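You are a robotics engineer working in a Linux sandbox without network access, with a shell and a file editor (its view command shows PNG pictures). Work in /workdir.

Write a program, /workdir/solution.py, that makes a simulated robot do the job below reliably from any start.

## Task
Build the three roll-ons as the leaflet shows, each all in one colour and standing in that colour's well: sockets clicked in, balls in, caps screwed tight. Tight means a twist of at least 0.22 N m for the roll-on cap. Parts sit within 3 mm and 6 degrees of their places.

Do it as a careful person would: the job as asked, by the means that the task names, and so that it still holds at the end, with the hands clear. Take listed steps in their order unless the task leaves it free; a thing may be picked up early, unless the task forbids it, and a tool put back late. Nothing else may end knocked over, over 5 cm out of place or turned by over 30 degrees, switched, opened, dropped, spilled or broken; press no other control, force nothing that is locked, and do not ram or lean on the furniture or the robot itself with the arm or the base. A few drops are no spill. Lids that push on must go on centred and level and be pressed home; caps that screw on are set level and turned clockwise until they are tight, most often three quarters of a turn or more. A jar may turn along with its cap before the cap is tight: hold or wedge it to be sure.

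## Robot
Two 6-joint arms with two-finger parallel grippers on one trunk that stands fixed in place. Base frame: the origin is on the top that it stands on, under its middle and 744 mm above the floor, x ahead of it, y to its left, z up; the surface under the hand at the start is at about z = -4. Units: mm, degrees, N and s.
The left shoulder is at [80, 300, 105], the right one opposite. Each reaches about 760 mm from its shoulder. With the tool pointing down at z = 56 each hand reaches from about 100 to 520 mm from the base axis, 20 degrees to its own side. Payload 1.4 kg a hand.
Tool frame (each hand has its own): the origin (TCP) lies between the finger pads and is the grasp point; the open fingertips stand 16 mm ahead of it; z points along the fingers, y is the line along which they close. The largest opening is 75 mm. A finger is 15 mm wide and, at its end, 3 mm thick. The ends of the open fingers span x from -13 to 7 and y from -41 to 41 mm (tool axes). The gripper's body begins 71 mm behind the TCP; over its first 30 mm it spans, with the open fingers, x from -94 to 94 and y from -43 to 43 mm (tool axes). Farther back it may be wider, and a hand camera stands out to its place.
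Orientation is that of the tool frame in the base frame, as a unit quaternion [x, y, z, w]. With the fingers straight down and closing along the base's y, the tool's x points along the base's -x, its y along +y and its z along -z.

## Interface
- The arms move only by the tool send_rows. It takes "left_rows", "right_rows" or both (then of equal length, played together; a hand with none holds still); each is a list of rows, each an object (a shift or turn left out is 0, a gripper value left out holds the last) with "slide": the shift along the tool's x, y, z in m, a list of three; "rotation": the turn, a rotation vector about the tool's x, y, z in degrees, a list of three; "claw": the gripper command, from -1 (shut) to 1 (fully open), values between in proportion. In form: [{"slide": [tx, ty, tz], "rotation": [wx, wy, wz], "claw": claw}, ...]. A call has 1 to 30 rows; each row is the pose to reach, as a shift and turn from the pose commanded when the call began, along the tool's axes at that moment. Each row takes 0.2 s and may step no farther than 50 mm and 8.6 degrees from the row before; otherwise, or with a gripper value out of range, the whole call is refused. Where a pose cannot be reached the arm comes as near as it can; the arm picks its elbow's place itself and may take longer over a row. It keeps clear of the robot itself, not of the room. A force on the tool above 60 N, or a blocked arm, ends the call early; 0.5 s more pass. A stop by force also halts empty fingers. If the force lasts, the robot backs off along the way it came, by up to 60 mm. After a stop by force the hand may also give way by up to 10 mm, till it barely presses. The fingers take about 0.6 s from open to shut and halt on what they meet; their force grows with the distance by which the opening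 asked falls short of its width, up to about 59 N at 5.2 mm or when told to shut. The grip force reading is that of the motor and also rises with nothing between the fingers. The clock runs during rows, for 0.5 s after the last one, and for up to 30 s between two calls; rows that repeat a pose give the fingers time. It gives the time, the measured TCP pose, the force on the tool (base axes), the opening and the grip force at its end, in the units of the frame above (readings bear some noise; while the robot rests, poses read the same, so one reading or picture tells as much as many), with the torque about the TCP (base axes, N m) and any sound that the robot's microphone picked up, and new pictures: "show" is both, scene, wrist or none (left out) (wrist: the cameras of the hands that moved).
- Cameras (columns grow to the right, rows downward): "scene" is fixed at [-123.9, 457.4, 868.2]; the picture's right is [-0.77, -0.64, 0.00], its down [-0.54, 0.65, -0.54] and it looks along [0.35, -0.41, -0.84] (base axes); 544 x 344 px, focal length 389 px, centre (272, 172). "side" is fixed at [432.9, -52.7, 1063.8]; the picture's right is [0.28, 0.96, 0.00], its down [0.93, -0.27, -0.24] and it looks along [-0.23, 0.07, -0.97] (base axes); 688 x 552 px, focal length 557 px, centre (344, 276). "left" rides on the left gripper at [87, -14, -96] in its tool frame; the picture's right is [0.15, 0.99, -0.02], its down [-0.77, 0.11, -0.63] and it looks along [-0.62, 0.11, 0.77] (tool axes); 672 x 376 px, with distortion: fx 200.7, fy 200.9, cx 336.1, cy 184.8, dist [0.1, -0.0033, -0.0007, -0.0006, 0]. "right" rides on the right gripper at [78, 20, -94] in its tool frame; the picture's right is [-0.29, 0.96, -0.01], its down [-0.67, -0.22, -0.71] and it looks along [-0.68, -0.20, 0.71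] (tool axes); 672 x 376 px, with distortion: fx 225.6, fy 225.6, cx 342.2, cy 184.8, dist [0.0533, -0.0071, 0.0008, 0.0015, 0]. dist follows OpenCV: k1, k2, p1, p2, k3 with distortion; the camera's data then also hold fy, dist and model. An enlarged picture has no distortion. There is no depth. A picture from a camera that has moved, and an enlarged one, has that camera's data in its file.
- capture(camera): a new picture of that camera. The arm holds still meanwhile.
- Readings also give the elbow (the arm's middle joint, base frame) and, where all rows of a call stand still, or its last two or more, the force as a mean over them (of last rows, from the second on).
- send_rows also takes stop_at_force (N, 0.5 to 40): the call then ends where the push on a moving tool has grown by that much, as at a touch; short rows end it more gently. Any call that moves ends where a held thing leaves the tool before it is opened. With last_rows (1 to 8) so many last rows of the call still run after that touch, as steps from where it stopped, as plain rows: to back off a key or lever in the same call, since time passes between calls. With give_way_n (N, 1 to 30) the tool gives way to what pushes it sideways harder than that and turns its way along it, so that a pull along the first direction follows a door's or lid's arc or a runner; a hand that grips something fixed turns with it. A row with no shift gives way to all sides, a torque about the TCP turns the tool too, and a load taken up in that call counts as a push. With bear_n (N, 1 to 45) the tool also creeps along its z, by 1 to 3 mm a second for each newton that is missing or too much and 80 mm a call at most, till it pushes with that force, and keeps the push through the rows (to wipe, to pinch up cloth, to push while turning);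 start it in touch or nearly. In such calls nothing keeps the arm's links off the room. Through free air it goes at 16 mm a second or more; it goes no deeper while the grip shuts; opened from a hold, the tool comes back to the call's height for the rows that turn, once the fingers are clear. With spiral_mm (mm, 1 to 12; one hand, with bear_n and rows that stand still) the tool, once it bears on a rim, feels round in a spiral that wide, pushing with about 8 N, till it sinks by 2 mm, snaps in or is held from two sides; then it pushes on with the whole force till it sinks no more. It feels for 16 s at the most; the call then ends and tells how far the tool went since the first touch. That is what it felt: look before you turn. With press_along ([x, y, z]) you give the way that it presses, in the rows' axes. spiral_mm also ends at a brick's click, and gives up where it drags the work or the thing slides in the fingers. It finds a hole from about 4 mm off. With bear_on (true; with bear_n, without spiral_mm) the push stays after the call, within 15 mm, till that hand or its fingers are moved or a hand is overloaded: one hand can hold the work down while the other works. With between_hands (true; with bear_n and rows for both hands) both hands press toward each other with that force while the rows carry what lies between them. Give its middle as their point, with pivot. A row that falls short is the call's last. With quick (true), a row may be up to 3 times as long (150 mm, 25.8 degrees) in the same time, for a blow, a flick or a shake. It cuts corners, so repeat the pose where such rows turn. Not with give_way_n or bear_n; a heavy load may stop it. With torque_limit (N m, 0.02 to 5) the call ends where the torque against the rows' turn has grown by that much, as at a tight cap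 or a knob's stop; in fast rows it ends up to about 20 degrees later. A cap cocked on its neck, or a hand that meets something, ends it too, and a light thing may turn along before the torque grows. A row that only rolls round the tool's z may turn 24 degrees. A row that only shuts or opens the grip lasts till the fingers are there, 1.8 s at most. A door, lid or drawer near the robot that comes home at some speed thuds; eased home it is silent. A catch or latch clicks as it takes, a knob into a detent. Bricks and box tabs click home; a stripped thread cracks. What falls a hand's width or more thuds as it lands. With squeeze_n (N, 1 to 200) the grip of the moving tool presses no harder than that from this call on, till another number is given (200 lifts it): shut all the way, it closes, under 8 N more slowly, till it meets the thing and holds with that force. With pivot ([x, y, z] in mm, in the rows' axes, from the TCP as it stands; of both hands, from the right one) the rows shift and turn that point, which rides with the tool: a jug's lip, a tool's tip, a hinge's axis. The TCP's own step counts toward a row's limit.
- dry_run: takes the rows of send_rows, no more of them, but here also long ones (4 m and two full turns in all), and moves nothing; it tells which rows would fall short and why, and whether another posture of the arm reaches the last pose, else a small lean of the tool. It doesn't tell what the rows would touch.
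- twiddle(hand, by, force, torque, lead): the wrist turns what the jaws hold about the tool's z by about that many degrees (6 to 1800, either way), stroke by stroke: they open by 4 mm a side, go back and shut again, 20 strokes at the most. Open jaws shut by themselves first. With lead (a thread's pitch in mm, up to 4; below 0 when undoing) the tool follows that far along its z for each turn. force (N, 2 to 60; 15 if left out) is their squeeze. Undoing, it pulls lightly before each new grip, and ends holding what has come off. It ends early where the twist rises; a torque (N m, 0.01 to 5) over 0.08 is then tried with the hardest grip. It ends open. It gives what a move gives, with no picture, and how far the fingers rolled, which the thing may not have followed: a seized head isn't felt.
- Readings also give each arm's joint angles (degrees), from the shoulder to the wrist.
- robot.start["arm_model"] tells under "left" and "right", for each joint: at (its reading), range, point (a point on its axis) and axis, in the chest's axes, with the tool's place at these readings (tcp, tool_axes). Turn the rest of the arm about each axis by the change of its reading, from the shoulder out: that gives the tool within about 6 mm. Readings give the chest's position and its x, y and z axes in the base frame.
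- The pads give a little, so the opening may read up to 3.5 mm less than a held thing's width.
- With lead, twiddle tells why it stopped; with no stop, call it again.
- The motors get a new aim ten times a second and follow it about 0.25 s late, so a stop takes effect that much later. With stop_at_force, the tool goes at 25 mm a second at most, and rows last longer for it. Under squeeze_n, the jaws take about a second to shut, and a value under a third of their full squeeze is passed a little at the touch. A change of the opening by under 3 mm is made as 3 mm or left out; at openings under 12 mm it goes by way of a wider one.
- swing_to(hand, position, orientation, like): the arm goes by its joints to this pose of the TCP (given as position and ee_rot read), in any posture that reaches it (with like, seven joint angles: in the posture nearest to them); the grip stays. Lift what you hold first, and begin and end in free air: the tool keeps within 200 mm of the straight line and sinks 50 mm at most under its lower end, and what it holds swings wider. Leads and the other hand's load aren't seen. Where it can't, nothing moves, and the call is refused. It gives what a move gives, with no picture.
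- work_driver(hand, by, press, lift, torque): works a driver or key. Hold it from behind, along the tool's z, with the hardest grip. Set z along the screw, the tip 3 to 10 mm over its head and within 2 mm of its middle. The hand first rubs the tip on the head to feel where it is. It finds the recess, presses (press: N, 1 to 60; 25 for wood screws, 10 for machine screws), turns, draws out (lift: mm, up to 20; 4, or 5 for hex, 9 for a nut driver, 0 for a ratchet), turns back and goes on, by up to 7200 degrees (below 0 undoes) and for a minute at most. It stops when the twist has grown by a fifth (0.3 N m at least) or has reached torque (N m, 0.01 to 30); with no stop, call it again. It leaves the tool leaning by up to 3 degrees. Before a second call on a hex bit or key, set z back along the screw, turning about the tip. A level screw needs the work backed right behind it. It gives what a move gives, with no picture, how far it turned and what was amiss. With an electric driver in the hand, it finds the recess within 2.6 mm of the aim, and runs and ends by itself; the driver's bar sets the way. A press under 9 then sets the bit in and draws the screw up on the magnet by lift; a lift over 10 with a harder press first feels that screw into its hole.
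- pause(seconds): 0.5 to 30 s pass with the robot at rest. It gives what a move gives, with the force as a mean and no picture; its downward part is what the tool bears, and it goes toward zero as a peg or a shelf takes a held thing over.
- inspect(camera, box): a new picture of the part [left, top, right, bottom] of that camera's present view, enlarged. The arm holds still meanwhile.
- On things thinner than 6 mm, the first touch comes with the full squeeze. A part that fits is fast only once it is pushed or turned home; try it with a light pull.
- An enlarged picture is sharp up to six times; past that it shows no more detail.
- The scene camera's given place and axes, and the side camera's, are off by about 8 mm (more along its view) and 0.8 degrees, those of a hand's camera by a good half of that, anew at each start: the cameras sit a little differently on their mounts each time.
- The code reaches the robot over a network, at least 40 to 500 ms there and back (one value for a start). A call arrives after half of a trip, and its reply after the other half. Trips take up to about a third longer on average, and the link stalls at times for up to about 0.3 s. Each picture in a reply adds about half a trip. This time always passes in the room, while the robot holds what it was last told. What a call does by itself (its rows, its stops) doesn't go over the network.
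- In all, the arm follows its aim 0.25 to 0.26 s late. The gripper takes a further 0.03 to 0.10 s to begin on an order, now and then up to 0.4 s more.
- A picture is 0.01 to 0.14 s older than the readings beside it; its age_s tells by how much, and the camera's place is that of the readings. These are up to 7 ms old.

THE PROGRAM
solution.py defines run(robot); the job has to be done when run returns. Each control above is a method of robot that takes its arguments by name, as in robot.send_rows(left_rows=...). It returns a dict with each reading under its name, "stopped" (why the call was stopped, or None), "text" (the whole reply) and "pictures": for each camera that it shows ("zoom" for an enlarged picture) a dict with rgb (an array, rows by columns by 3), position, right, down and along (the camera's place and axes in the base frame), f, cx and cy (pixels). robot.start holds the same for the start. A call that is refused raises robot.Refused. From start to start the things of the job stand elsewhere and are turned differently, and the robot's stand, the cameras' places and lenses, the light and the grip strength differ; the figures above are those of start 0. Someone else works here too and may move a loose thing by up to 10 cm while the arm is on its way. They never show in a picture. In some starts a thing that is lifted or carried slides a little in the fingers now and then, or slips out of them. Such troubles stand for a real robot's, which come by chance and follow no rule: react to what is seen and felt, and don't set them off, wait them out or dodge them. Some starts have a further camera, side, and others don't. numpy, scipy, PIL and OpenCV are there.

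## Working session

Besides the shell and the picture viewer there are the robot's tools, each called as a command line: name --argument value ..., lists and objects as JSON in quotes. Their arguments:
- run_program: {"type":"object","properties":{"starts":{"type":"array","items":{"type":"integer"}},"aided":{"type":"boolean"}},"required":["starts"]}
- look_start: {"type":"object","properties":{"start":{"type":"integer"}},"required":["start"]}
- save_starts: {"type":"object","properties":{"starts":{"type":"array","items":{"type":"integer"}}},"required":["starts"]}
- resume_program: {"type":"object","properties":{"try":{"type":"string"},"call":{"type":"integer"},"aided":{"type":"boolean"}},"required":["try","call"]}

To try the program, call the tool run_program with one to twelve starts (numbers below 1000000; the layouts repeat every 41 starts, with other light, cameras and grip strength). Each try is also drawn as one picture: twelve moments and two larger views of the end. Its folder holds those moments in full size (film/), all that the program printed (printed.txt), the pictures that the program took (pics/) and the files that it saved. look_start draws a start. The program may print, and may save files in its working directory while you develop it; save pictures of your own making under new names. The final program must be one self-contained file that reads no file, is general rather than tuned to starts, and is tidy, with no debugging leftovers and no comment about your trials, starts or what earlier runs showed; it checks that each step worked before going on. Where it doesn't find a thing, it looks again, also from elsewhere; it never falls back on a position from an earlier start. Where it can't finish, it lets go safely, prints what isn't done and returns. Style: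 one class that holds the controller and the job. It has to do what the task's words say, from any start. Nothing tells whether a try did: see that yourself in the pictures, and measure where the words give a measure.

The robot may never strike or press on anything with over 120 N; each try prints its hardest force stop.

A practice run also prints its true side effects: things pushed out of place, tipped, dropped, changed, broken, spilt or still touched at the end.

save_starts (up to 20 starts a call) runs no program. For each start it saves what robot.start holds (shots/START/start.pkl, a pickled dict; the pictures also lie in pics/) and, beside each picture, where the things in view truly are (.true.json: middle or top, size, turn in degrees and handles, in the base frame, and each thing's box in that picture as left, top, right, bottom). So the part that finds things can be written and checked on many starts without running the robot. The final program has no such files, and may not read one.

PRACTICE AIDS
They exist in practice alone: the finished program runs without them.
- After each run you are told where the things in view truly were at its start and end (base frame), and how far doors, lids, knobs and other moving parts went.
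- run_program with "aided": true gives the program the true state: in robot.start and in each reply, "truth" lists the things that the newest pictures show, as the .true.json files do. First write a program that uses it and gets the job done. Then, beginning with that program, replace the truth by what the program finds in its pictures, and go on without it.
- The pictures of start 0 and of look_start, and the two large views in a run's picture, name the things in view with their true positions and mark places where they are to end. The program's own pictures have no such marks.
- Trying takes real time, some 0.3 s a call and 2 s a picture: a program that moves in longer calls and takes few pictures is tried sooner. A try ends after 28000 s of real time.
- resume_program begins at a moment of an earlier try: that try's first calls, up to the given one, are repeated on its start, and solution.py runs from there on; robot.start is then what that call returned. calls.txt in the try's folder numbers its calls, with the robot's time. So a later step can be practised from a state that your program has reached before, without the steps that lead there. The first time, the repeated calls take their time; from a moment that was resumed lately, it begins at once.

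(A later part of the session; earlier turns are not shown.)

```bash
cd /workdir && cat src/c_see.py
```

```text
    # ---- Seeing ----

    @staticmethod
    def make_view(picture):
        """A picture with its lens, its colours balanced, and how much of each colour it shows."""
        axes = np.transpose([picture["right"], picture["down"], picture["along"]])
        lens = np.array([[picture["f"], 0, picture["cx"] - 0.5],
                         [0, picture.get("fy", picture["f"]), picture["cy"] - 0.5], [0, 0, 1]])
        image = cv2.GaussianBlur(np.float32(picture["rgb"]), (0, 0), 0.7)
        some = image.reshape(-1, 3)[::11] + 1
        grey = np.vstack([some[some.min(1) > 0.68 * some.max(1)], np.ones(3)])
        image /= np.median(grey / grey.mean(1, keepdims=True), 0)
        red, green, blue = cv2.split(image)
        light = np.maximum(np.maximum(red, green), blue)
        tones = {"pink": red - green - np.maximum(green - blue, 0),
                 "green": 1.35 * (green - np.maximum(red, blue)),
                 "blue": 0.85 * (blue - red - 2 * np.maximum(green - 0.75 * blue, 0))}
        tones = {colour: tone / (light + 12) for colour, tone in tones.items()}
        return Record(pose=pose(Rotation.from_matrix(axes).as_matrix(), picture["position"]),
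                      lens=lens, warp=np.array(picture.get("dist", np.zeros(5)), float),
                      focal=picture["f"], image=image, light=light, tones=tones,
                      plain=np.max(list(tones.values()), 0) < 0.17,
                      corner=np.array(light.shape[::-1]) - 1)

    @staticmethod
    def project(view, points):
        """The pixels of points given in the camera's frame."""
        flat = np.clip(points[:, :2] / np.maximum(points[:, 2:], 1), -20, 20)
        (k1, k2, p1, p2, _), (x, y) = view.warp, np.clip(flat, -2, 2).T
        r2 = np.minimum(x * x + y * y, 4)
        flat = flat * (1 + k1 * r2 + k2 * r2 * r2)[:, None] + np.c_[
            2 * p1 * x * y + p2 * (r2 + 2 * x * x), p1 * (r2 + 2 * y * y) + 2 * p2 * x * y]
        return flat @ view.lens[:2, :2] + view.lens[:2, 2]

    def sample(self, view, layer, points):
        column, row = np.clip(self.project(view, points).round(), 0, view.corner).astype(int).T
        return layer[row, column]

    @staticmethod
    def rays(view, pixels):
        flat = cv2.undistortPointsIter(np.float64(pixels).reshape(-1, 1, 2), view.lens, view.warp,
                                       None, None, (cv2.TERM_CRITERIA_COUNT, 20, 0))[:, 0]
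        return unit(np.c_[flat, np.ones(len(flat))])

    @staticmethod
    def in_sight(view, pixels):
        """Which pixels lie in the picture and not on a gripper."""
        column, row = np.clip(pixels.round(), 0, view.corner).astype(int).T
        return ((pixels > 4) & (pixels < view.corner - 4)).all(1) & ~view.hidden[row, column]

    def photograph(self, arm, subjects):
        """A view from a hand's camera, enlarged on the given parts or points, if any."""
        box = None
        if subjects:
            cube = np.vstack([np.eye(3), -np.eye(3)]) * 42
            points = np.vstack([(self.middle(p) if isinstance(p, Record) else p) + cube
                                for p in subjects])
            pixels = self.project(arm.view, carry(inv(self.camera(arm)[0]), points))
            box = np.clip([pixels.min(0), pixels.max(0)], 0, arm.view.corner).astype(int)
        if box is not None and 20 < (box[1] - box[0]).min() and (
                box[1] - box[0] < 0.85 * arm.view.corner).all():
            picture = self.robot.inspect(camera=arm.name, box=box.ravel().tolist())
            view = self.make_view(picture["pictures"]["zoom"])
        else:
            view = self.make_view(self.robot.capture(camera=arm.name)["pictures"][arm.name])
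        view.pose = self.camera(arm)[0]
        hands = np.zeros(view.light.shape, np.uint8)
        for hand in self.arms:
            for block in carry(inv(view.pose) @ self.where(hand), hand_blocks(hand.opening)):
                if block[:, 2].min() > 0:
                    hull = cv2.convexHull(np.int32(self.project(view, block)))
                    cv2.fillConvexPoly(hands, hull, 1)
        view.hands = cv2.distanceTransform(1 - hands, cv2.DIST_L2, 3) < view.focal * 0.03
        dark = np.uint8(view.hands & view.plain & (view.light < 75))
        view.hidden = cv2.dilate(dark, np.ones((7, 7))) > 0
        return view

    def render(self, scene, rays):
        """For each ray, the index of the scene's part that it meets in its colour (-1: in
        another colour, -2: none). A scene lists (part, pose in the camera's frame)."""
        nearest, which = np.full(len(rays), np.inf), np.full(len(rays), -2)
        for index, (part, frame) in enumerate(scene):
            middle = carry(frame, UP * HEIGHT[part.kind] * self.size / 2)
            near = np.flatnonzero(middle @ middle - (rays @ middle) ** 2 < 46 ** 2)
            if len(near):
                far, coloured = first_hit(SHAPES[part.kind], inv(frame)[:3, 3] / self.size,
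                                          rays[near] @ frame[:3, :3])
                closer = far < nearest[near]
                nearest[near[closer]] = far[closer]
                which[near[closer]] = np.where(coloured[closer], index, -1)
        return which

    def trace(self, view, scene, index, reach):
        """Seeks a part's edges within reach of where the scene has them. Gives the outline's
        points in the part's frame, the planes through the camera in which they were found, and
        how many points should show."""
        part, frame = scene[index]
        eye = inv(frame)[:3, 3]
        pixel = norm(eye) / view.focal
        own, tangent, outward = outline(SHAPES[part.kind], eye / self.size, max(1.5, 1.5 * pixel))
        points = carry(frame, own * self.size)
        normal = unit(np.cross(points, tangent @ frame[:3, :3].T))
        normal *= np.sign((normal * (outward @ frame[:3, :3].T)).sum(1))[:, None]
        pixels = self.project(view, points)
        keep = (points[:, 2] > 0.45 * norm(points, axis=1)) & self.in_sight(view, pixels)
        keep &= is_crisp(part.kind, own[:, 2], eye / self.size, pixel)
        if keep.sum() >= 5:
            rays = np.vstack([points[keep] + off * normal[keep] for off in (-0.4, 0.4, 2)])
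            met = self.render(scene, unit(rays)).reshape(3, -1)
            alike = np.array([p.colour == part.colour for p, _ in scene] + [False, False])
            keep[keep] = (met[0] == index) & ~alike[met[1]] & ~alike[met[2]]
        if keep.sum() < 5:
            return Record(part=part, points=np.zeros((0, 3)), planes=np.zeros((0, 3)), due=0,
                          pixel=pixel, far=norm(eye))
        own, points, normal, pixels = own[keep], points[keep], normal[keep], pixels[keep]
        along = unit(self.project(view, points + 0.1 * unit(np.cross(points, normal))) - pixels)
        across = along[:, ::-1] * (1, -1)
        span = np.ceil(max(2.5, reach / pixel))
        steps = np.arange(-span - 4, span + 4.1, 0.5)
        grid = np.float32(pixels[:, None] + steps[:, None] * across[:, None])
        colours = cv2.remap(view.image, grid, None, cv2.INTER_LINEAR, None, cv2.BORDER_REPLICATE)
        if part.colour == "white":
            level = np.log(colours + 10)
            drop = np.minimum(np.abs(level[:, 4:-12] - level[:, 12:-4]).max(2), 1)
            drop -= 2.5 * np.abs(level[:, :-16] - level[:, 3:-13]).max(2)
            merged = 0
        else:
            tone = np.clip(cv2.remap(view.tones[part.colour], grid, None, cv2.INTER_LINEAR, None,
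                                     cv2.BORDER_REPLICATE), 0, 0.4)
            drop, merged = tone[:, 3:-13] - tone[:, 13:-3], (tone.min(1) > 0.2).sum()
        drop = drop * (1 - 0.4 * (steps[8:-8] / (span + 1)) ** 2)
        best, found = drop.argmax(1), drop.max(1) > 0.12
        window = colours[np.arange(len(best))[:, None], best[:, None] + np.arange(17)]
        inside, outside = window[:, 1:4].mean(1), window[:, -4:-1].mean(1)
        contrast, shading = inside - outside, unit(inside + outside)
        if part.colour != "white":
            contrast -= 0.9 * shading * (contrast * shading).sum(1, keepdims=True)
        slope = -np.diff((window * contrast[:, None]).sum(2))
        slope = np.maximum(slope - 0.35 * slope.max(1, keepdims=True), 0) + 1e-9
        off = steps[best] + 0.25 + 0.5 * (slope @ np.arange(16)) / slope.sum(1)
        edge = pixels + off[:, None] * across
        found &= self.in_sight(view, edge)
        planes = unit(np.cross(self.rays(view, edge + along), self.rays(view, edge)))
        return Record(part=part, points=own[found], planes=planes[found],
                      due=len(own) - 0.5 * merged, pixel=pixel, far=norm(eye))

    def match(self, view, scene, members, reach, tilt=3 * DEG):
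        """Moves the scene's parts with the given indices, as one, onto their edges."""
        scene = list(scene)
        first, frame = scene[members[0]]
        centre = carry(frame, UP * HEIGHT[first.kind] * self.size / 2)
        prior = np.diag(1 / np.square([max(reach, 5)] * 3 + [tilt] * 3))
        motion = np.zeros(6)
        for reach in [reach] + list(np.geomspace(reach, 1.5, int(2 * np.log(reach)) + 1)):
            traces = [self.trace(view, scene, index, reach) for index in members]
            planes, due = np.vstack([t.planes for t in traces]), sum(t.due for t in traces)
            if len(planes) < 12:
                return Record(quality=0.0, due=due)
            noise = max(0.3 * reach, 0.6 * traces[0].pixel)
            for _ in range(4):
                points = np.vstack([carry(scene[index][1], t.points * self.size)
                                    for index, t in zip(members, traces)])
                errors, slopes = (v * norm(centre) for v in misses(points, planes))
                rows = np.c_[slopes, np.cross(points - centre, slopes)]
                weighed = rows.T / (noise + errors ** 2 / (2 * noise)) ** 2 * 40 / len(errors)
                cover = inv(weighed @ rows + prior)
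                step = -cover @ (weighed @ errors + prior @ motion)
                move = pose(turn(step[3:]), centre + step[:3]) @ pose(place=-centre)
                motion, centre = motion + step, centre + step[:3]
                for index in members:
                    scene[index] = scene[index][0], move @ scene[index][1]
        quality = (np.abs(errors) < 0.35 + 0.5 * traces[0].pixel).sum() / due
        return Record(quality=quality, due=due, traces=traces, shift=motion[:3], centre=centre,
                      cover=cover[:3, :3], scene=scene)

    def fill(self, view, scene, members):
        """The largest share in sight of any of some parts, and how much is in their colour."""
        share = shown = right = 0
        for index in members:
            part, frame = scene[index]
            spots = np.random.default_rng(0).uniform((-1, -1, 0), (1, 1, 1), (300, 3))
            spots *= np.array([RADIUS[part.kind]] * 2 + [HEIGHT[part.kind]]) * self.size
            rays = unit(carry(frame, spots))
            whole = (self.render([scene[index]], rays) == 0).sum()
            rays = rays[(self.render(scene, rays) == index) & (rays[:, 2] > 0.45)]
            pixels = self.project(view, rays * 100)
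            column, row = pixels[self.in_sight(view, pixels)].round().astype(int).T
            mask = view.plain if part.colour == "white" else view.tones[part.colour] > 0.14
            shown, right = shown + len(row), right + mask[row, column].sum()
            share = max(share, len(row) / max(whole, 1))
        return share, right / max(shown, 1)

    def agreement(self, view, colour):
        """The share of a view in which a colour shows just where it is expected."""
        rows, columns = np.mgrid[:view.corner[1]:6, :view.corner[0]:6].reshape(2, -1)
        scene = self.scene(view, self.placed())
        alike = np.array([part.colour == colour for part, _ in scene] + [False, False])
        expected = alike[self.render(scene, self.rays(view, np.c_[columns, rows]))]
        return (expected == (view.tones[colour][rows, columns] > 0.17)).mean()

    def is_hollow(self, view, part, frame):
        """Whether the top of a part is darker in its middle than on its rim."""
        lights = []
        for radius in (9, 18.8):
            ring = revolve((radius, HEIGHT[part.kind]), np.arange(24) * np.pi / 12) * self.size
            lights.append(np.median(self.sample(view, view.light, carry(frame, ring))))
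        return lights[0] < 0.88 * lights[1]

    def gauge_ball(self, view, ball):
        """Notes whether a socket shows its ball, and how high: by how much of the rim it hides."""
        socket = inv(view.pose) @ self.where(ball.on)
        rim, middle = (carry(socket, self.size * np.vstack(
            [revolve((radius, HEIGHT["socket"]), np.arange(90) * np.pi / 45) for radius in radii]))
            for radii in ((18.4, 19.4), (5, 10)))
        rim, middle = (ring[self.in_sight(view, self.project(view, ring))] for ring in (rim, middle))
        coloured = view.tones[ball.on.colour] > 0.17
        ball.seen = len(rim) > 110 and self.sample(view, coloured, middle).mean() < 0.2
        if ball.seen and not ball.home and view.focal > 3 * norm(socket[:3, 3]):
            heights = np.arange(-1, 9, 0.5)
            centres = carry(socket, np.outer(
                heights + (FITS["ball"].seat + RADIUS["ball"]) * self.size, UP))[:, None]
            nearest = unit(rim) * np.minimum((centres * unit(rim)).sum(2), norm(rim, axis=1))[..., None]
            free = norm(nearest - centres, axis=2) > RADIUS["ball"] * self.size
            wrong = (free != self.sample(view, coloured, rim)).sum(1)
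            self.state[ball.at[2]] = heights[wrong <= wrong.min() + 1].mean()

    def ball_scores(self, view, pixels, far):
        """How much brighter a ball at each pixel and distance would be than what is round it."""
        even = np.log(cv2.morphologyEx(view.image.min(2), cv2.MORPH_OPEN, np.ones((5, 5))) + 10)
        rays = self.rays(view, pixels)
        first = unit(np.cross(rays, (0, 1, 0)))
        steps = []
        for angle in np.arange(12) * np.pi / 6:
            arm = (np.cos(angle) * first + np.sin(angle) * np.cross(rays, first)) * RADIUS["ball"]
            inner, outer = (self.sample(view, even, rays * far[:, None] + arm * self.size * share)
                            for share in (0.6, 1.3))
            steps.append(inner - outer)
        return np.sort(steps, 0)[1:7].mean(0)

    def spots(self, view, colour, known):
        """Places where a patch of colour is not explained by a known scene, the likeliest first."""
        rows, columns = np.mgrid[:view.corner[1] + 1:3, :view.corner[0] + 1:3]
        pixels = np.c_[columns.ravel(), rows.ravel()]
        rays = self.rays(view, pixels)
        far = (self.table + 22 - view.pose[2, 3]) / np.minimum(rays @ view.pose[2, :3], -1e-3)
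        free = self.render([entry for entry in known if entry[0].colour == colour], rays) == -2
        if colour == "white":
            scores = self.ball_scores(view, pixels, far) * free - 0.12
        else:
            mask = np.uint8(view.tones[colour] > 0.17)
            mask = cv2.morphologyEx(mask, cv2.MORPH_OPEN, np.ones((2, 2)))
            borders = cv2.findContours(mask, cv2.RETR_EXTERNAL, cv2.CHAIN_APPROX_SIMPLE)[0]
            cv2.drawContours(mask, borders, -1, 1, -1)
            mask[rows.ravel()[~free], columns.ravel()[~free]] = 0
            widths = cv2.distanceTransform(np.pad(mask, 1), cv2.DIST_L2, 5)[1:-1:3, 1:-1:3]
            scores = widths.ravel() * far / view.focal - 6
        scores = np.float32(scores * (far < 420)).reshape(rows.shape)
        peaks = np.flatnonzero((scores > 0) & (scores >= cv2.dilate(scores, np.ones((7, 7)))))
        places = []
        for peak in peaks[np.argsort(-scores.ravel()[peaks])]:
            place = carry(view.pose, rays[peak] * far[peak])
            if all(norm(place - other) > 12 for other in places):
                places.append(place)
        return places[:10]

    def scene(self, view, parts):
        return [(part, inv(view.pose) @ self.where(part)) for part in parts]

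    def identify(self, view, known, spot, choices):
        """The best match, if any is good, of one of some parts, standing in line with a spot."""
        ray = spot - view.pose[:3, 3]
        slack = 9 + 350 * np.sqrt(self.cover[self.size_at, self.size_at]) + 2 * view.doubt
        best = None
        for part in choices:
            was, part.on = part.on, "table"
            stack = [(p, inv(self.where(part)) @ self.where(p)) for p in self.stack(part)]
            part.on = was
            top = max(frame[2, 3] + HEIGHT[p.kind] * self.size for p, frame in stack)
            floor = self.table + (part.kind != "well") * TRAY_FLOOR
            members = [i for i, (p, _) in enumerate(stack) if p is part or p.kind != "ball"]
            for share in (0.8, 0.3) if top > 55 else (0.5 if part.kind == "ball" else 0.7,):
                place = view.pose[:3, 3] + ray * (floor + share * top - view.pose[2, 3]) / ray[2]
                foot = inv(view.pose) @ pose(place=np.r_[place[:2], floor])
                fit = self.match(view, [(p, foot @ f) for p, f in stack] + known, members, 14)
                if fit.quality < (best.quality if best else 0.7) or fit.due < 30:
                    continue
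                fit.part, fit.frame = part, view.pose @ fit.scene[0][1]
                shown, right = self.fill(view, fit.scene, members)
                if (part.kind in ("bottle", "socket", "cap")
                        and self.is_hollow(view, *fit.scene[0]) == (part.kind == "cap")):
                    continue
                if (abs(fit.frame[2, 3] - floor) < slack and right > 0.85 and fit.frame[0, 3] > 110
                        and shown > 0.6 and fit.frame[2, 2] > np.cos(13 * DEG)):
                    best = fit
        return best

    def discover(self, view, missing):
        """Looks for the missing parts in those patches of colour that nothing else explains.
        The patches that match none are noted as the view's strays."""
        def known():
            gone = [p for lost in missing if not lost.seen for p in self.stack(lost)]
            return self.scene(view, [p for p in self.placed() if p not in gone])
        traces, view.strays = [], []
        for colour in sorted({part.colour for part in missing}):
            for spot in self.spots(view, colour, known()):
                choices = list({p.kind: p for p in missing[::-1]
                                if p.colour == colour and not p.seen}.values())
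                alike = [entry for entry in known() if entry[0].colour == colour]
                if not choices or self.render(alike, unit(carry(inv(view.pose), [spot])))[0] > -2:
                    continue
                fit = self.identify(view, known(), spot, choices)
                if fit is None or any(norm((view.pose @ f - fit.frame)[:3, 3]) < 25
                                      for _, f in known()):
                    view.strays.append((colour, spot))
                    continue
                self.put(fit.part, "table", pose(place=fit.frame[:3, 3]), (30, 30, 30), 5)
                fit.part.first_eye = view.pose[:3, 3]
                for trace in fit.traces:
                    trace.part.seen = True
                traces += fit.traces
        return traces

    @staticmethod
    def is_found(part):
        """A part counts as found once it has been seen from two places."""
        return part.on is not None and part.first_eye is None

    def confirm(self, part):
        """Takes a part as found, and as standing upright on the table or on a tray."""
        part.first_eye, at = None, part.at[2]
        floor = 0 if part.kind == "well" else TRAY_FLOOR
        error = abs(self.state[at] - floor)
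        if error ** 2 > 9 * (self.cover[at, at] + 0.16):
            self.doubt(part.at[:3], error)
        self.pin(part.at[2:5], [max(0.4, error / 4), 0.2 * DEG, 0.2 * DEG], (floor, 0, 0))

    def groups(self, placed):
        """The indices of the placed parts, in lists of those that are known to move as one."""
        groups = []
        for index, part in enumerate(placed):
            if part.on not in self.parts or self.cover[part.at[:3], part.at[:3]].sum() > 2:
                groups.append([index])
            elif part.kind != "ball":
                groups[-1].append(index)
        return groups

    def loosen(self, part, far):
        """Allows that a part has moved that far. The three wells move as one."""
        if part.kind == "well":
            rows = np.zeros((3, len(self.state)))
            for well in self.wells():
                x, y = (self.state[well.at[:2]] - self.state[part.at[:2]]) / 80
                rows[:, well.at[:2]] = (1, 0), (0, 1), (-y, x)
                self.doubt(well.at[:2], 0.2 * far)
            self.cover += rows.T @ rows * far ** 2
        elif part.on in self.arms:
            self.doubt(part.at, (far, 0.15 * far, far, 0.5 * DEG, min(far, 4) * 2 * DEG, 0.5 * DEG))
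        else:
            self.doubt(part.at[:3], (far, far, 0.3 * far if part.on == "table" else far))

    def track(self, arm, view, scene, members):
        """The match, if any is good, of some parts near where they are thought to be. It is
        sought farther off only where that gives a clearly better one."""
        root, best, least = scene[members[0]][0], None, 0.55
        near = np.clip(2 * np.sqrt(np.trace(self.spread(arm, root, self.middle(root)))), 2.5, 25)
        for reach in [near] + [near + 8] * int(near < 14):
            if least < 0.9:
                fit = self.match(view, scene, members, reach, (3 + 7 * (root.on in self.arms)) * DEG)
                if fit.quality > least and fit.due > 20 and self.fill(view, fit.scene, members)[1] > 0.8:
                    best, least = fit, fit.quality + 0.2
        return best

    def has_moved(self, arm, scene, members, fit):
        """Whether a match disagrees with where its parts were thought to be."""
        root = scene[members[0]][0]
        if root.on is arm:
            gaps = [t.far * misses(carry(scene[index][1], t.points * self.size), t.planes)[0]
                    for index, t in zip(members, fit.traces)]
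            return np.percentile(np.abs(np.concatenate(gaps)), 60) > 0.45
        spread = self.spread(arm, root, self.middle(root)) + fit.cover + 0.1 * np.eye(3)
        return fit.shift @ inv(spread) @ fit.shift > 14

    def spread(self, arm, part, point):
        """The covariance of a point of a part (or of the table), in a hand camera's frame."""
        camera, moves = self.camera(arm)
        moves = (self.frame(part) if part else self.seat("well", "table"))[1] - moves
        rows = camera[:3, :3].T @ (moves[:3] + np.cross(moves[3:].T, point).T)
        return rows @ self.cover @ rows.T

    def absorb(self, arm, prior, traces, widths):
        """Fits the unknowns to traced edges, ever less tolerant of stray ones."""
        cover = self.cover
        traces = [t for t in traces if len(t.points)]
        for width in widths if traces else ():
            camera, camera_moves = self.camera(arm)
            all_rows, all_errors = [], []
            for t in traces:
                frame, moves = self.frame(t.part)
                points = carry(frame, t.points * self.size)
                errors, slopes = misses(points - camera[:3, 3], t.planes @ camera[:3, :3].T)
                rows = np.c_[slopes, np.cross(points, slopes)] @ (moves - camera_moves)
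                rows[:, self.size_at] += (t.points @ frame[:3, :3].T * slopes).sum(1)
                noise = (0.07 + 0.25 * t.pixel) / t.far * (2 if t.part.kind == "ball" else 1)
                weight = min(1, 25 / len(errors)) ** 0.5 / noise / (1 + (errors / noise / width) ** 2)
                all_rows.append(rows * weight[:, None])
                all_errors.append(errors * weight)
            self.state, cover = self.weigh(prior, np.vstack(all_rows), np.concatenate(all_errors))
        return cover

    def find_wall(self, arm, view):
        """Sets the wall beside an arm as far out as the speckled table top has been seen."""
        grey = np.uint8(np.clip(view.image.mean(2), 0, 255))
        rough = cv2.blur(np.abs(np.log((grey + 25.0) / (cv2.medianBlur(grey, 9) + 25.0))), (9, 9))
        mask = cv2.erode(np.uint8((rough > 0.025) & view.plain & ~view.hands), np.ones((13, 13)))
        for border in cv2.findContours(mask, cv2.RETR_EXTERNAL, cv2.CHAIN_APPROX_NONE)[0]:
            if cv2.contourArea(border) > 600:
                arm.speckles.append((arm.q, self.rays(view, border[::6])))
        seen = [[(x, arm.side * 360, 0) for x in (60, 480)]]
        for q, rays in arm.speckles:
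            camera = self.camera(arm, q)[0]
            rays = rays @ camera[:3, :3].T
            far = (self.table - camera[2, 3]) / np.minimum(rays[:, 2], -1e-3)
            points = camera[:3, 3] + rays * far[:, None]
            seen.append(points[(far < 650) & (points[:, 0] < 620)])
        normals = unit(np.array([(slope, arm.side, 0) for slope in np.linspace(-0.17, 0.17, 35)]))
        limits = (np.vstack(seen) @ normals.T).max(0)
        best = np.argmin((limits - 370 * normals[:, 0]) / np.abs(normals[:, 1]))
        arm.wall = np.r_[normals[best], limits[best]]

    def look(self, arm, *subjects):
        """Takes a picture and learns from it. Afterwards part.seen tells what it showed."""
        self.forget(arm.rest_at, [0.6] * 3 + [0.15 * DEG] * 3)
        view = self.photograph(arm, subjects)
        ahead = carry(view.pose, (0, -80, 250))
        view.doubt = np.sqrt(view.pose[2, :3] @ self.spread(arm, None, ahead) @ view.pose[2, :3])
        placed = self.placed()
        scene, traces = self.scene(view, placed), []
        missing = sorted((p for p in self.parts if not self.is_found(p)), key=lambda p: bool(p.on))
        for part in self.parts:
            part.seen = False
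        for members in sorted(self.groups(placed), key=lambda g: norm(scene[g[0]][1][:3, 3])):
            root = placed[members[0]]
            shown = self.fill(view, scene, members)[0]
            if shown < 0.15 or norm(self.middle(root) - view.pose[:3, 3]) > 480:
                continue
            fit = self.track(arm, view, scene, members)
            if fit:
                if self.has_moved(arm, scene, members, fit):
                    if shown < 0.55:
                        continue
                    self.loosen(root, max(norm(fit.shift), 1))
                scene = fit.scene
                traces += fit.traces
                for index in members:
                    placed[index].seen = True
            elif shown > 0.55 and root.on == "table":
                missing.insert(0, root)
                if root.first_eye is not None:
                    root.on = None
        prior = self.state.copy()
        self.absorb(arm, prior, traces, (300, 100, 20, 6))
        view.pose = self.camera(arm)[0]
        before = self.state.copy()
        traces += self.discover(view, missing)
        prior = np.where(self.state == before, prior, self.state)
        self.absorb(arm, prior, traces, (300, 100, 20, 6))
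        view.pose = self.camera(arm)[0]
        scene = self.scene(view, self.placed())
        traces = [self.trace(view, scene, index, 1.5) for index, (p, _) in enumerate(scene) if p.seen]
        self.cover = self.absorb(arm, prior, traces, (4, 3))
        for part in self.parts:
            if part.seen and not self.is_found(part) and norm(
                    part.first_eye - view.pose[:3, 3]) > 40:
                self.confirm(part)
        view.pose = self.camera(arm)[0]
        for part in self.placed():
            if part.kind == "ball" and part.on in self.parts and part.on.seen:
                self.gauge_ball(view, part)
        if not subjects:
            self.find_wall(arm, view)
        return view
```

```bash
cd /workdir && sed -n 1,345p src/d_job.py
```

```text
    # ---- Finding the things ----

    def other(self, arm):
        return self.arms[arm is self.arms[0]]

    def survey(self):
        """Finds all parts, and calibrates each arm by viewing them in different postures."""
        for arm in self.arms:
            self.anchor(arm)
            self.travel(arm, self.lookout(arm, 0, 190), 75)
        for arm in self.arms:
            for bearing, distance, lean, roll in ((0, 190, 0, 0), (0, 300, 0, 0), (-10, 270, 0, -65),
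                                                  (-42, 300, 0, 0), (-35, 300, 0, 70),
                                                  (-25, 260, 25, 45), (-42, 290, 28, 0)):
                self.travel(arm, self.lookout(arm, arm.side * bearing * DEG, distance, lean * DEG,
                                              arm.side * roll * DEG, 125 if lean else 150))
                self.look(arm)
            self.park(arm)
        self.search(self.parts)

    def visit(self, point, beyond):
        """Holds the nearer arm's hand some way beyond a point, to look at it. Gives that arm."""
        arm = min(self.arms, key=lambda arm: norm(point - arm.points[0]))
        distance = np.clip(norm((point - arm.points[0])[:2]) + beyond, 165, 410)
        self.park(self.other(arm))
        self.travel(arm, self.lookout(arm, self.bearing(arm, point), distance))
        return arm

    def scan(self, arm, parts, post):
        """Looks for some parts, then more closely at stray patches of their colours by a post."""
        strays = sorted(self.look(arm).strays, key=lambda stray: norm(stray[1] - post))
        for colour, spot in strays[:3]:
            if norm(spot - post) < 130 and any(p.colour == colour and not p.on for p in parts):
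                self.look(arm, spot)

    def search(self, parts, near=None):
        """Looks about, first near a place, till the given parts are found."""
        posts = [np.array([x, y, self.table]) for y in (450, 250, 60, -100, -280, -450)
                 for x in (200, 320, 440)]
        if near is not None:
            posts = [near] + sorted(posts, key=lambda post: norm(post - near))
        for post in [None] + posts:
            if post is not None:
                self.scan(self.visit(post, -30), parts, post)
            for part in parts:
                for beyond in (20, -40, 60):
                    if part.on and not self.is_found(part):
                        self.look(self.visit(self.middle(part), beyond), part)
            if all(map(self.is_found, parts)):
                return
        raise RuntimeError("not found: " + ", ".join(
            f"{p.colour} {p.kind}" for p in parts if not self.is_found(p)))

    def find(self, part, target=None):
        """Finds a lost part, which may have come down on what takes it."""
        if not part.on and target and part.last_place is not None and norm(
                (part.last_place - self.middle(target))[:2]) < 45:
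            self.put_on(part, target)
            self.look(self.visit(self.middle(part), 40), target, *self.stack(part))
            if not (part.seen and self.is_set(part, target)):
                part.on = None
        self.search([part], part.last_place)

    def lose(self, part):
        part.last_place, part.on, part.home = self.middle(part), None, False

    # ---- Planning ----

    def hand_points(self, arm, opening, load=None):
        """Points on the gripper, its camera and its load, in the tool frame."""
        mix = np.array([[1, 0], [0.5, 0.5], [0, 1]])
        points = [(np.kron(np.kron(mix[:2], mix), mix) @ hand_blocks(opening)).reshape(-1, 3),
                  carry(arm.mount, [(x, y, z) for x in (-14, 14) for y in (-14, 14)
                                    for z in (-24, 2)])]
        for part in self.stack(load) if load else ():
            local = inv(self.where(arm)) @ self.where(part)
            points += [carry(local, revolve(corner[:2] * self.size, np.arange(12) * np.pi / 6))
                       for corner in SHAPES[part.kind]]
        return np.vstack(points)

    def obstacles(self, *skipped):
        """A function that gives the least room between some points and the things around."""
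        parts = [p for p in self.placed("table") if p not in skipped]
        middles = np.array([self.middle(p) for p in parts])[:, None]
        axes = np.array([self.where(p)[:3, 2] for p in parts])[:, None]
        radii, halves = self.size * np.array(
            [(54 if p.kind == "well" else RADIUS[p.kind], HEIGHT[p.kind] / 2) for p in parts]).T

        def room(points):
            off = points - middles
            along = (off * axes).sum(2)
            side = np.sqrt(np.maximum((off * off).sum(2) - along ** 2, 0)) - radii[:, None]
            over = np.abs(along) - halves[:, None]
            gap = np.where((side > 0) & (over > 0), np.hypot(side, over), np.maximum(side, over))
            return min(gap.min(), points[:, 2].min() - self.table - TRAY_FLOOR)
        return room

    def headroom(self, arm, q):
        """The room between an arm and the wall, its own shoulder, or the leaflet, which leans
        back behind the parts."""
        middles = np.array([self.middle(p) for p in self.placed() if p.on == "table"])
        foot = middles[np.abs(middles[:, 1] - middles[:, 1].mean()) < 220, 0].max() + 60
        normal = np.array([np.cos(25 * DEG), 0, -np.sin(25 * DEG)])
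        leaflet = np.r_[normal, normal @ (max(foot, self.where(arm, q)[0, 3] + 70), 0, self.table)]
        shoulder = norm(self.camera(arm, q)[0][:2, 3] - arm.points[0, :2]) - 112
        return min(self.gap_to(arm.wall, arm, q) - 5, self.gap_to(leaflet, arm, q), shoulder)

    def grip_on(self, kind, lean, roll):
        """The tool's pose that grips a part, in the part's frame."""
        attitude = turn(UP * roll) @ turn((0, np.pi - lean, 0))
        fit = FITS[kind]
        return pose(attitude, UP * fit.grip * self.size - attitude @ (-1, 0, fit.ahead))

    def grasp_pose(self, arm, kind, frame, lean, roll):
        """The tool's pose that grips a part standing at a frame."""
        height = UP * FITS[kind].grip * self.size
        foot = carry(frame, height) - height
        return pose(turn(UP * self.bearing(arm, foot)), foot) @ self.grip_on(kind, lean, roll)

    def width(self, part):
        return 2 * RADIUS[part.kind] * self.size

    def best_roll(self, arm, part, frame, lean, rise, room, push=0, sweep=0):
        """The (merit, roll) of the best grip on a part at a frame. From there the tool must be
        able to rise, to push down and to turn clockwise by a sweep."""
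        body, merits = self.hand_points(arm, self.width(part) + 16), np.full(len(ROLLS), -np.inf)
        for index, roll in enumerate(ROLLS):
            tool = self.grasp_pose(arm, part.kind, frame, lean, roll)
            low, high = (self.solve(arm, raised(tool, height), 3 * DEG, 1) for height in (0, rise))
            if low is None or high is None:
                continue
            aim = low + self.push(arm, low, frame[:3, 3], -UP * push)
            gap = min(self.headroom(arm, low),
                      *(room(carry(raised(tool, height), body)) for height in (0, 12, 30)))
            ease = min(self.leeway(arm, aim) / DEG, 15) / 5 + min(high[2] / DEG, 55) / 8
            if gap > 0 and self.leeway(arm, aim) > DEG and low[1] > -25 * DEG:
                strain = 1.5 * max(np.abs(aim - low).max() / DEG - 16, 0)
                merits[index] = min(gap, 8) + min(gap, 16) + ease - strain - 2 * abs(roll)
        count = int(round(sweep / (ROLLS[0] - ROLLS[1]))) + 1
        return max((merits[first:first + count].min(), ROLLS[first])
                   for first in range(len(ROLLS) - count + 1))

    def best_setting(self, arm, part, colour, lean, loose):
        """The (merit, roll) for setting a part in its place, loosely or to drive it home."""
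        fit, kind, there = FITS[part.kind], part.kind, self.where(self.part("well", colour))
        while kind != "well":
            there, kind = raised(there, FITS[kind].seat * self.size), FITS[kind].on
        room = self.obstacles(part, *self.stack(self.part("bottle", colour)))
        return self.best_roll(arm, part, there, lean, (fit.mouth - fit.seat) * self.size + 6, room,
                              *(() if loose else (fit.push, fit.sweep)))

    def plan(self, part, target):
        """Chooses the arm and the grip for a part. Where that grip cannot also drive it home,
        the part is to be set loosely and taken anew."""
        room = self.obstacles(part, *self.stack(self.part("bottle", target.colour)) * (part.on is target))
        ways = [True] if part.threaded else [False]
        if FITS[part.kind].push and part.on is not target:
            ways.append(True)
        best = Record(merit=-np.inf)
        for loose, lean, arm in product(ways, np.arange(0, 65, 8) * DEG, self.arms):
            merit = -7 * lean - 12 * lean ** 2 - 12 * loose - 6 * part.tried[arm.name, lean]
            merit -= 15 * (arm.side * self.middle(part)[1] < -160)
            merit -= 45 * max(lean - 24 * DEG, 0) * (len(ways) > 1 and not loose)
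            if merit + 2 * BEST_MERIT < best.merit:
                continue
            setting, last_roll = self.best_setting(arm, part, target.colour, lean, loose)
            merit += setting
            for first in np.array([0, 15, 30, 45]) * DEG if part.kind == "ball" else (lean,):
                if merit + BEST_MERIT - 7 * first > best.merit:
                    taking, roll = self.best_roll(arm, part, self.where(part), first, 30, room)
                    if merit + taking - 7 * first > best.merit:
                        best = Record(merit=merit + taking - 7 * first, arm=arm, take=(first, roll),
                                      lean=lean, roll=last_roll, loose=loose, target=target)
        if best.merit == -np.inf:
            raise RuntimeError("no arm reaches both places")
        part.tried[best.arm.name, best.lean] += 1
        return best

    def meeting(self, arm, bottle):
        """Where one hand best offers a roll-on to the other, and that one's grip on the bottle."""
        helper, side = self.other(arm), arm.side
        axis = turn(UP * side * 30 * DEG) @ (0, side * np.cos(18 * DEG), np.sin(18 * DEG))
        across = unit(np.cross(axis, UP))
        hold = pose(turn(UP * -side * 45 * DEG) @ turn((0, -70 * DEG, 0)), UP * 24 * self.size)
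        grips = [(arm, self.grip_on("cap", 0, roll * DEG)) for roll in (-75, 0, 75)]
        grips += [(arm, inv(self.where(bottle)) @ self.where(arm)),
                  (helper, hold), (helper, backed(hold, 60))]
        best = -np.inf, None
        for y in range(-160, 161, 20):
            frame = pose(np.c_[np.cross(across, axis), across, axis], (360, y, self.table + 235))
            qs = [(hand, self.solve(hand, frame @ grip, rounds=1)) for hand, grip in grips]
            if all(q is not None for _, q in qs):
                merit = min(min(self.leeway(hand, q) / DEG, 160 - q[2] / DEG,
                                self.gap_to(hand.wall, hand, q) / 2) for hand, q in qs)
                if merit > best[0]:
                    best = merit, frame
        if best[1] is None:
            raise RuntimeError("the hands cannot meet")
        return best[1], hold

    def ball_press(self, ball):
        """The arm and the tool's pose in which the fingertips best straddle a ball's top."""
        centre, room = self.middle(ball), self.obstacles(ball, ball.on)
        arms = sorted(self.arms, key=lambda arm: norm(centre - arm.points[0]))
        for lean, arm, roll in product(np.arange(0, 41, 4) * DEG, arms, (90 * DEG, -90 * DEG)):
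            tool = backed(pose(self.attitude(arm, centre, lean, 0) @ turn(UP * roll), centre),
                          16 + 13 * self.size)
            low, high = self.solve(arm, tool), self.solve(arm, raised(tool, 8))
            if (low is not None and high is not None and self.headroom(arm, low) > 0
                    and room(carry(tool, self.hand_points(arm, 22))) > 8
                    and self.leeway(arm, low + self.push(arm, low, centre, -UP * 45)) > DEG):
                return arm, tool
        raise RuntimeError("no arm can press on it")

    # ---- Handling ----

    def close_on(self, arm, part, goal):
        """Brings the open fingers round a part, to the pose that goal() gives, and shuts them."""
        expected = self.middle(part)
        self.follow(arm, self.line(arm, goal()))
        self.check_place(arm, part, expected, *self.stack(part.on if part.threaded else part))
        for within in (1.3, 2.2, 3.0):
            self.settle(arm, goal(), within)
            if norm((goal() - self.where(arm))[:3, 3]) < within + 1.7:
                break
        else:
            raise RuntimeError("the fingers did not get round it")
        local = inv(self.where(arm)) @ self.where(part)
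        self.grip(arm, 0, squeeze_n=FITS[part.kind].squeeze)
        if not -6 < arm.opening - self.width(part) < 3:
            raise RuntimeError("the grip missed it")
        local[1, 3] -= carry(local, UP * FITS[part.kind].grip * self.size)[1]
        return self.where(arm) @ local

    def check_place(self, arm, part, expected, *subjects):
        """Looks, and makes sure that a part is still where it was expected."""
        def is_there(*subjects):
            view, placed = self.look(arm, *subjects), self.placed()
            if part.kind == "well" and not part.seen and any(well.seen for well in self.wells()):
                return self.fill(view, self.scene(view, placed), [placed.index(part)])[0] < 0.4
            return part.seen
        if not (is_there(*subjects) or is_there(*() if subjects else (part,))):
            self.follow(arm, self.line(arm, backed(self.where(arm), 25)))
            if not (is_there(part) or is_there()):
                self.miss(part)
        if norm(self.middle(part) - expected) > 9:
            raise RuntimeError("something has been moved")

    def miss(self, part):
        """Gives up the place of an unseen part, or that of the lowest unseen part under it.
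        A well cannot have moved alone, but its bottle can."""
        while part.on in self.parts and not part.on.seen:
            part = part.on
        if part.kind == "well" and sum(well.seen for well in self.wells()) == 2:
            part = self.stack(part)[:2][-1]
        if part.on not in self.arms:
            self.lose(part)
        raise RuntimeError(f"the {part.colour} {part.kind} is not to be seen")

    def check_hold(self, arm):
        if arm.opening < self.width(self.held(arm)) - 9:
            raise RuntimeError("it slipped out")

    def take(self, part):
        """Grips a part as planned."""
        def grasp():
            return self.grasp_pose(arm, part.kind, self.where(part), *part.plan.take)
        arm, clear = part.plan.arm, (HEIGHT[part.kind] - FITS[part.kind].grip) * self.size + 28
        self.park(self.other(arm), part)
        self.travel(arm, self.solve_near(arm, raised(grasp(), clear)), self.width(part) + 18)
        self.check_place(arm, part, self.middle(part))
        self.settle(arm, raised(grasp(), clear - 4), 3.5, 2)
        frame = self.close_on(arm, part, grasp)
        if part.on == "table":
            self.vacant.append((part.kind, self.where(part)))
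        self.put(part, arm, frame, (1.5, 0.6, 1.5), 3)

    def lift(self, arm, part):
        self.follow(arm, self.line(arm, raised(self.where(arm), 25)))
        self.check_hold(arm)
        self.look(arm, part)

    def fitting_pose(self, arm, part, seat, height, attitude):
        """The tool's pose, in about an attitude, that has its part a height over a seat."""
        local = inv(self.where(arm)) @ self.where(part)
        point = UP * RADIUS["ball"] * self.size * (part.kind == "ball")
        place, lever = seat[:3, 3] + point + UP * height, carry(local, point)
        if part.kind != "ball":
            attitude = turn_between(attitude @ local[:3, 2], UP) @ attitude
        reached = self.where(arm, self.solve_near(arm, pose(attitude, place - attitude @ lever)))
        return pose(reached[:3, :3], place - reached[:3, :3] @ lever)

    def offset(self, part, target):
        """Where a part's foot is from its seat, in the seat's axes, and its tilt."""
        frame = inv(self.seat(part.kind, target)[0]) @ self.where(part)
        if part.kind == "ball":
            centre = UP * RADIUS["ball"] * self.size
            return carry(frame, centre) - centre, 0.0
        return frame[:3, 3], np.arccos(min(frame[2, 2], 1))

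    def is_set(self, part, target):
        """Whether a part sits squarely on what takes it, loosely or home."""
        fit, (off, tilt) = FITS[part.kind], self.offset(part, target)
        return (norm(off[:2]) < 3 and tilt < 6 * DEG
                and -4 < off[2] < (fit.rest - fit.seat) * self.size + 6)

    def line_up(self, arm, part, target):
        """Brings the held part just over the part that takes it. Gives a function for the
        tool's pose that has it at a height over its seat."""
        def above(height):
            return self.fitting_pose(arm, part, self.seat(part.kind, target)[0], height, attitude)
        fit, well, handle = FITS[part.kind], self.part("well", target.colour), self.stack(part)[-1]
        mouth, expected = (fit.mouth - fit.seat) * self.size, self.middle(well)
        merit, roll = self.best_setting(arm, handle, well.colour, handle.plan.lean,
                                        handle.plan.loose or handle.threaded)
        attitude = self.attitude(arm, expected, handle.plan.lean,
                                 roll if merit > -np.inf else handle.plan.roll)
        upright = (above(0) @ inv(self.where(arm)) @ self.where(part))[2, 2] > 0.998
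        if merit == -np.inf and part.kind != "ball" and not upright:
            self.put_back(arm)
            raise RuntimeError("its place is out of reach in this grip")
        self.park(self.other(arm))
        self.travel(arm, self.solve_near(arm, above(mouth + 16)))
        for attempt in range(6):
            self.check_hold(arm)
            self.check_place(arm, well, expected, *self.stack(part), *self.stack(well))
            off, tilt = self.offset(part, target)
            if attempt and norm(off[:2]) < fit.within + 0.15 * (attempt - 1) and tilt < 1.5 * DEG:
                break
            goal = above(mouth + 4)
            self.follow(arm, self.line(arm, goal))
            self.settle(arm, goal, fit.within)
        return above

    def push(self, arm, q, point, force):
        """The joint offsets by which the tool exerts a force at a point."""
        tool, axes, points = self.forward(arm, q + self.state[arm.joints_at[0]])
        error = self.where(arm, q) @ inv(tool)
        axes, points = axes @ error[:3, :3].T, carry(error, points)
        return np.cross(axes, point - points) @ force / 1000 / STIFFNESS

    def bear(self, arm, q, point, forces):
        """Aims at the joint angles q and presses down at a point, ever harder, till it snaps."""
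        self.heard = ""
        for force in forces:
```

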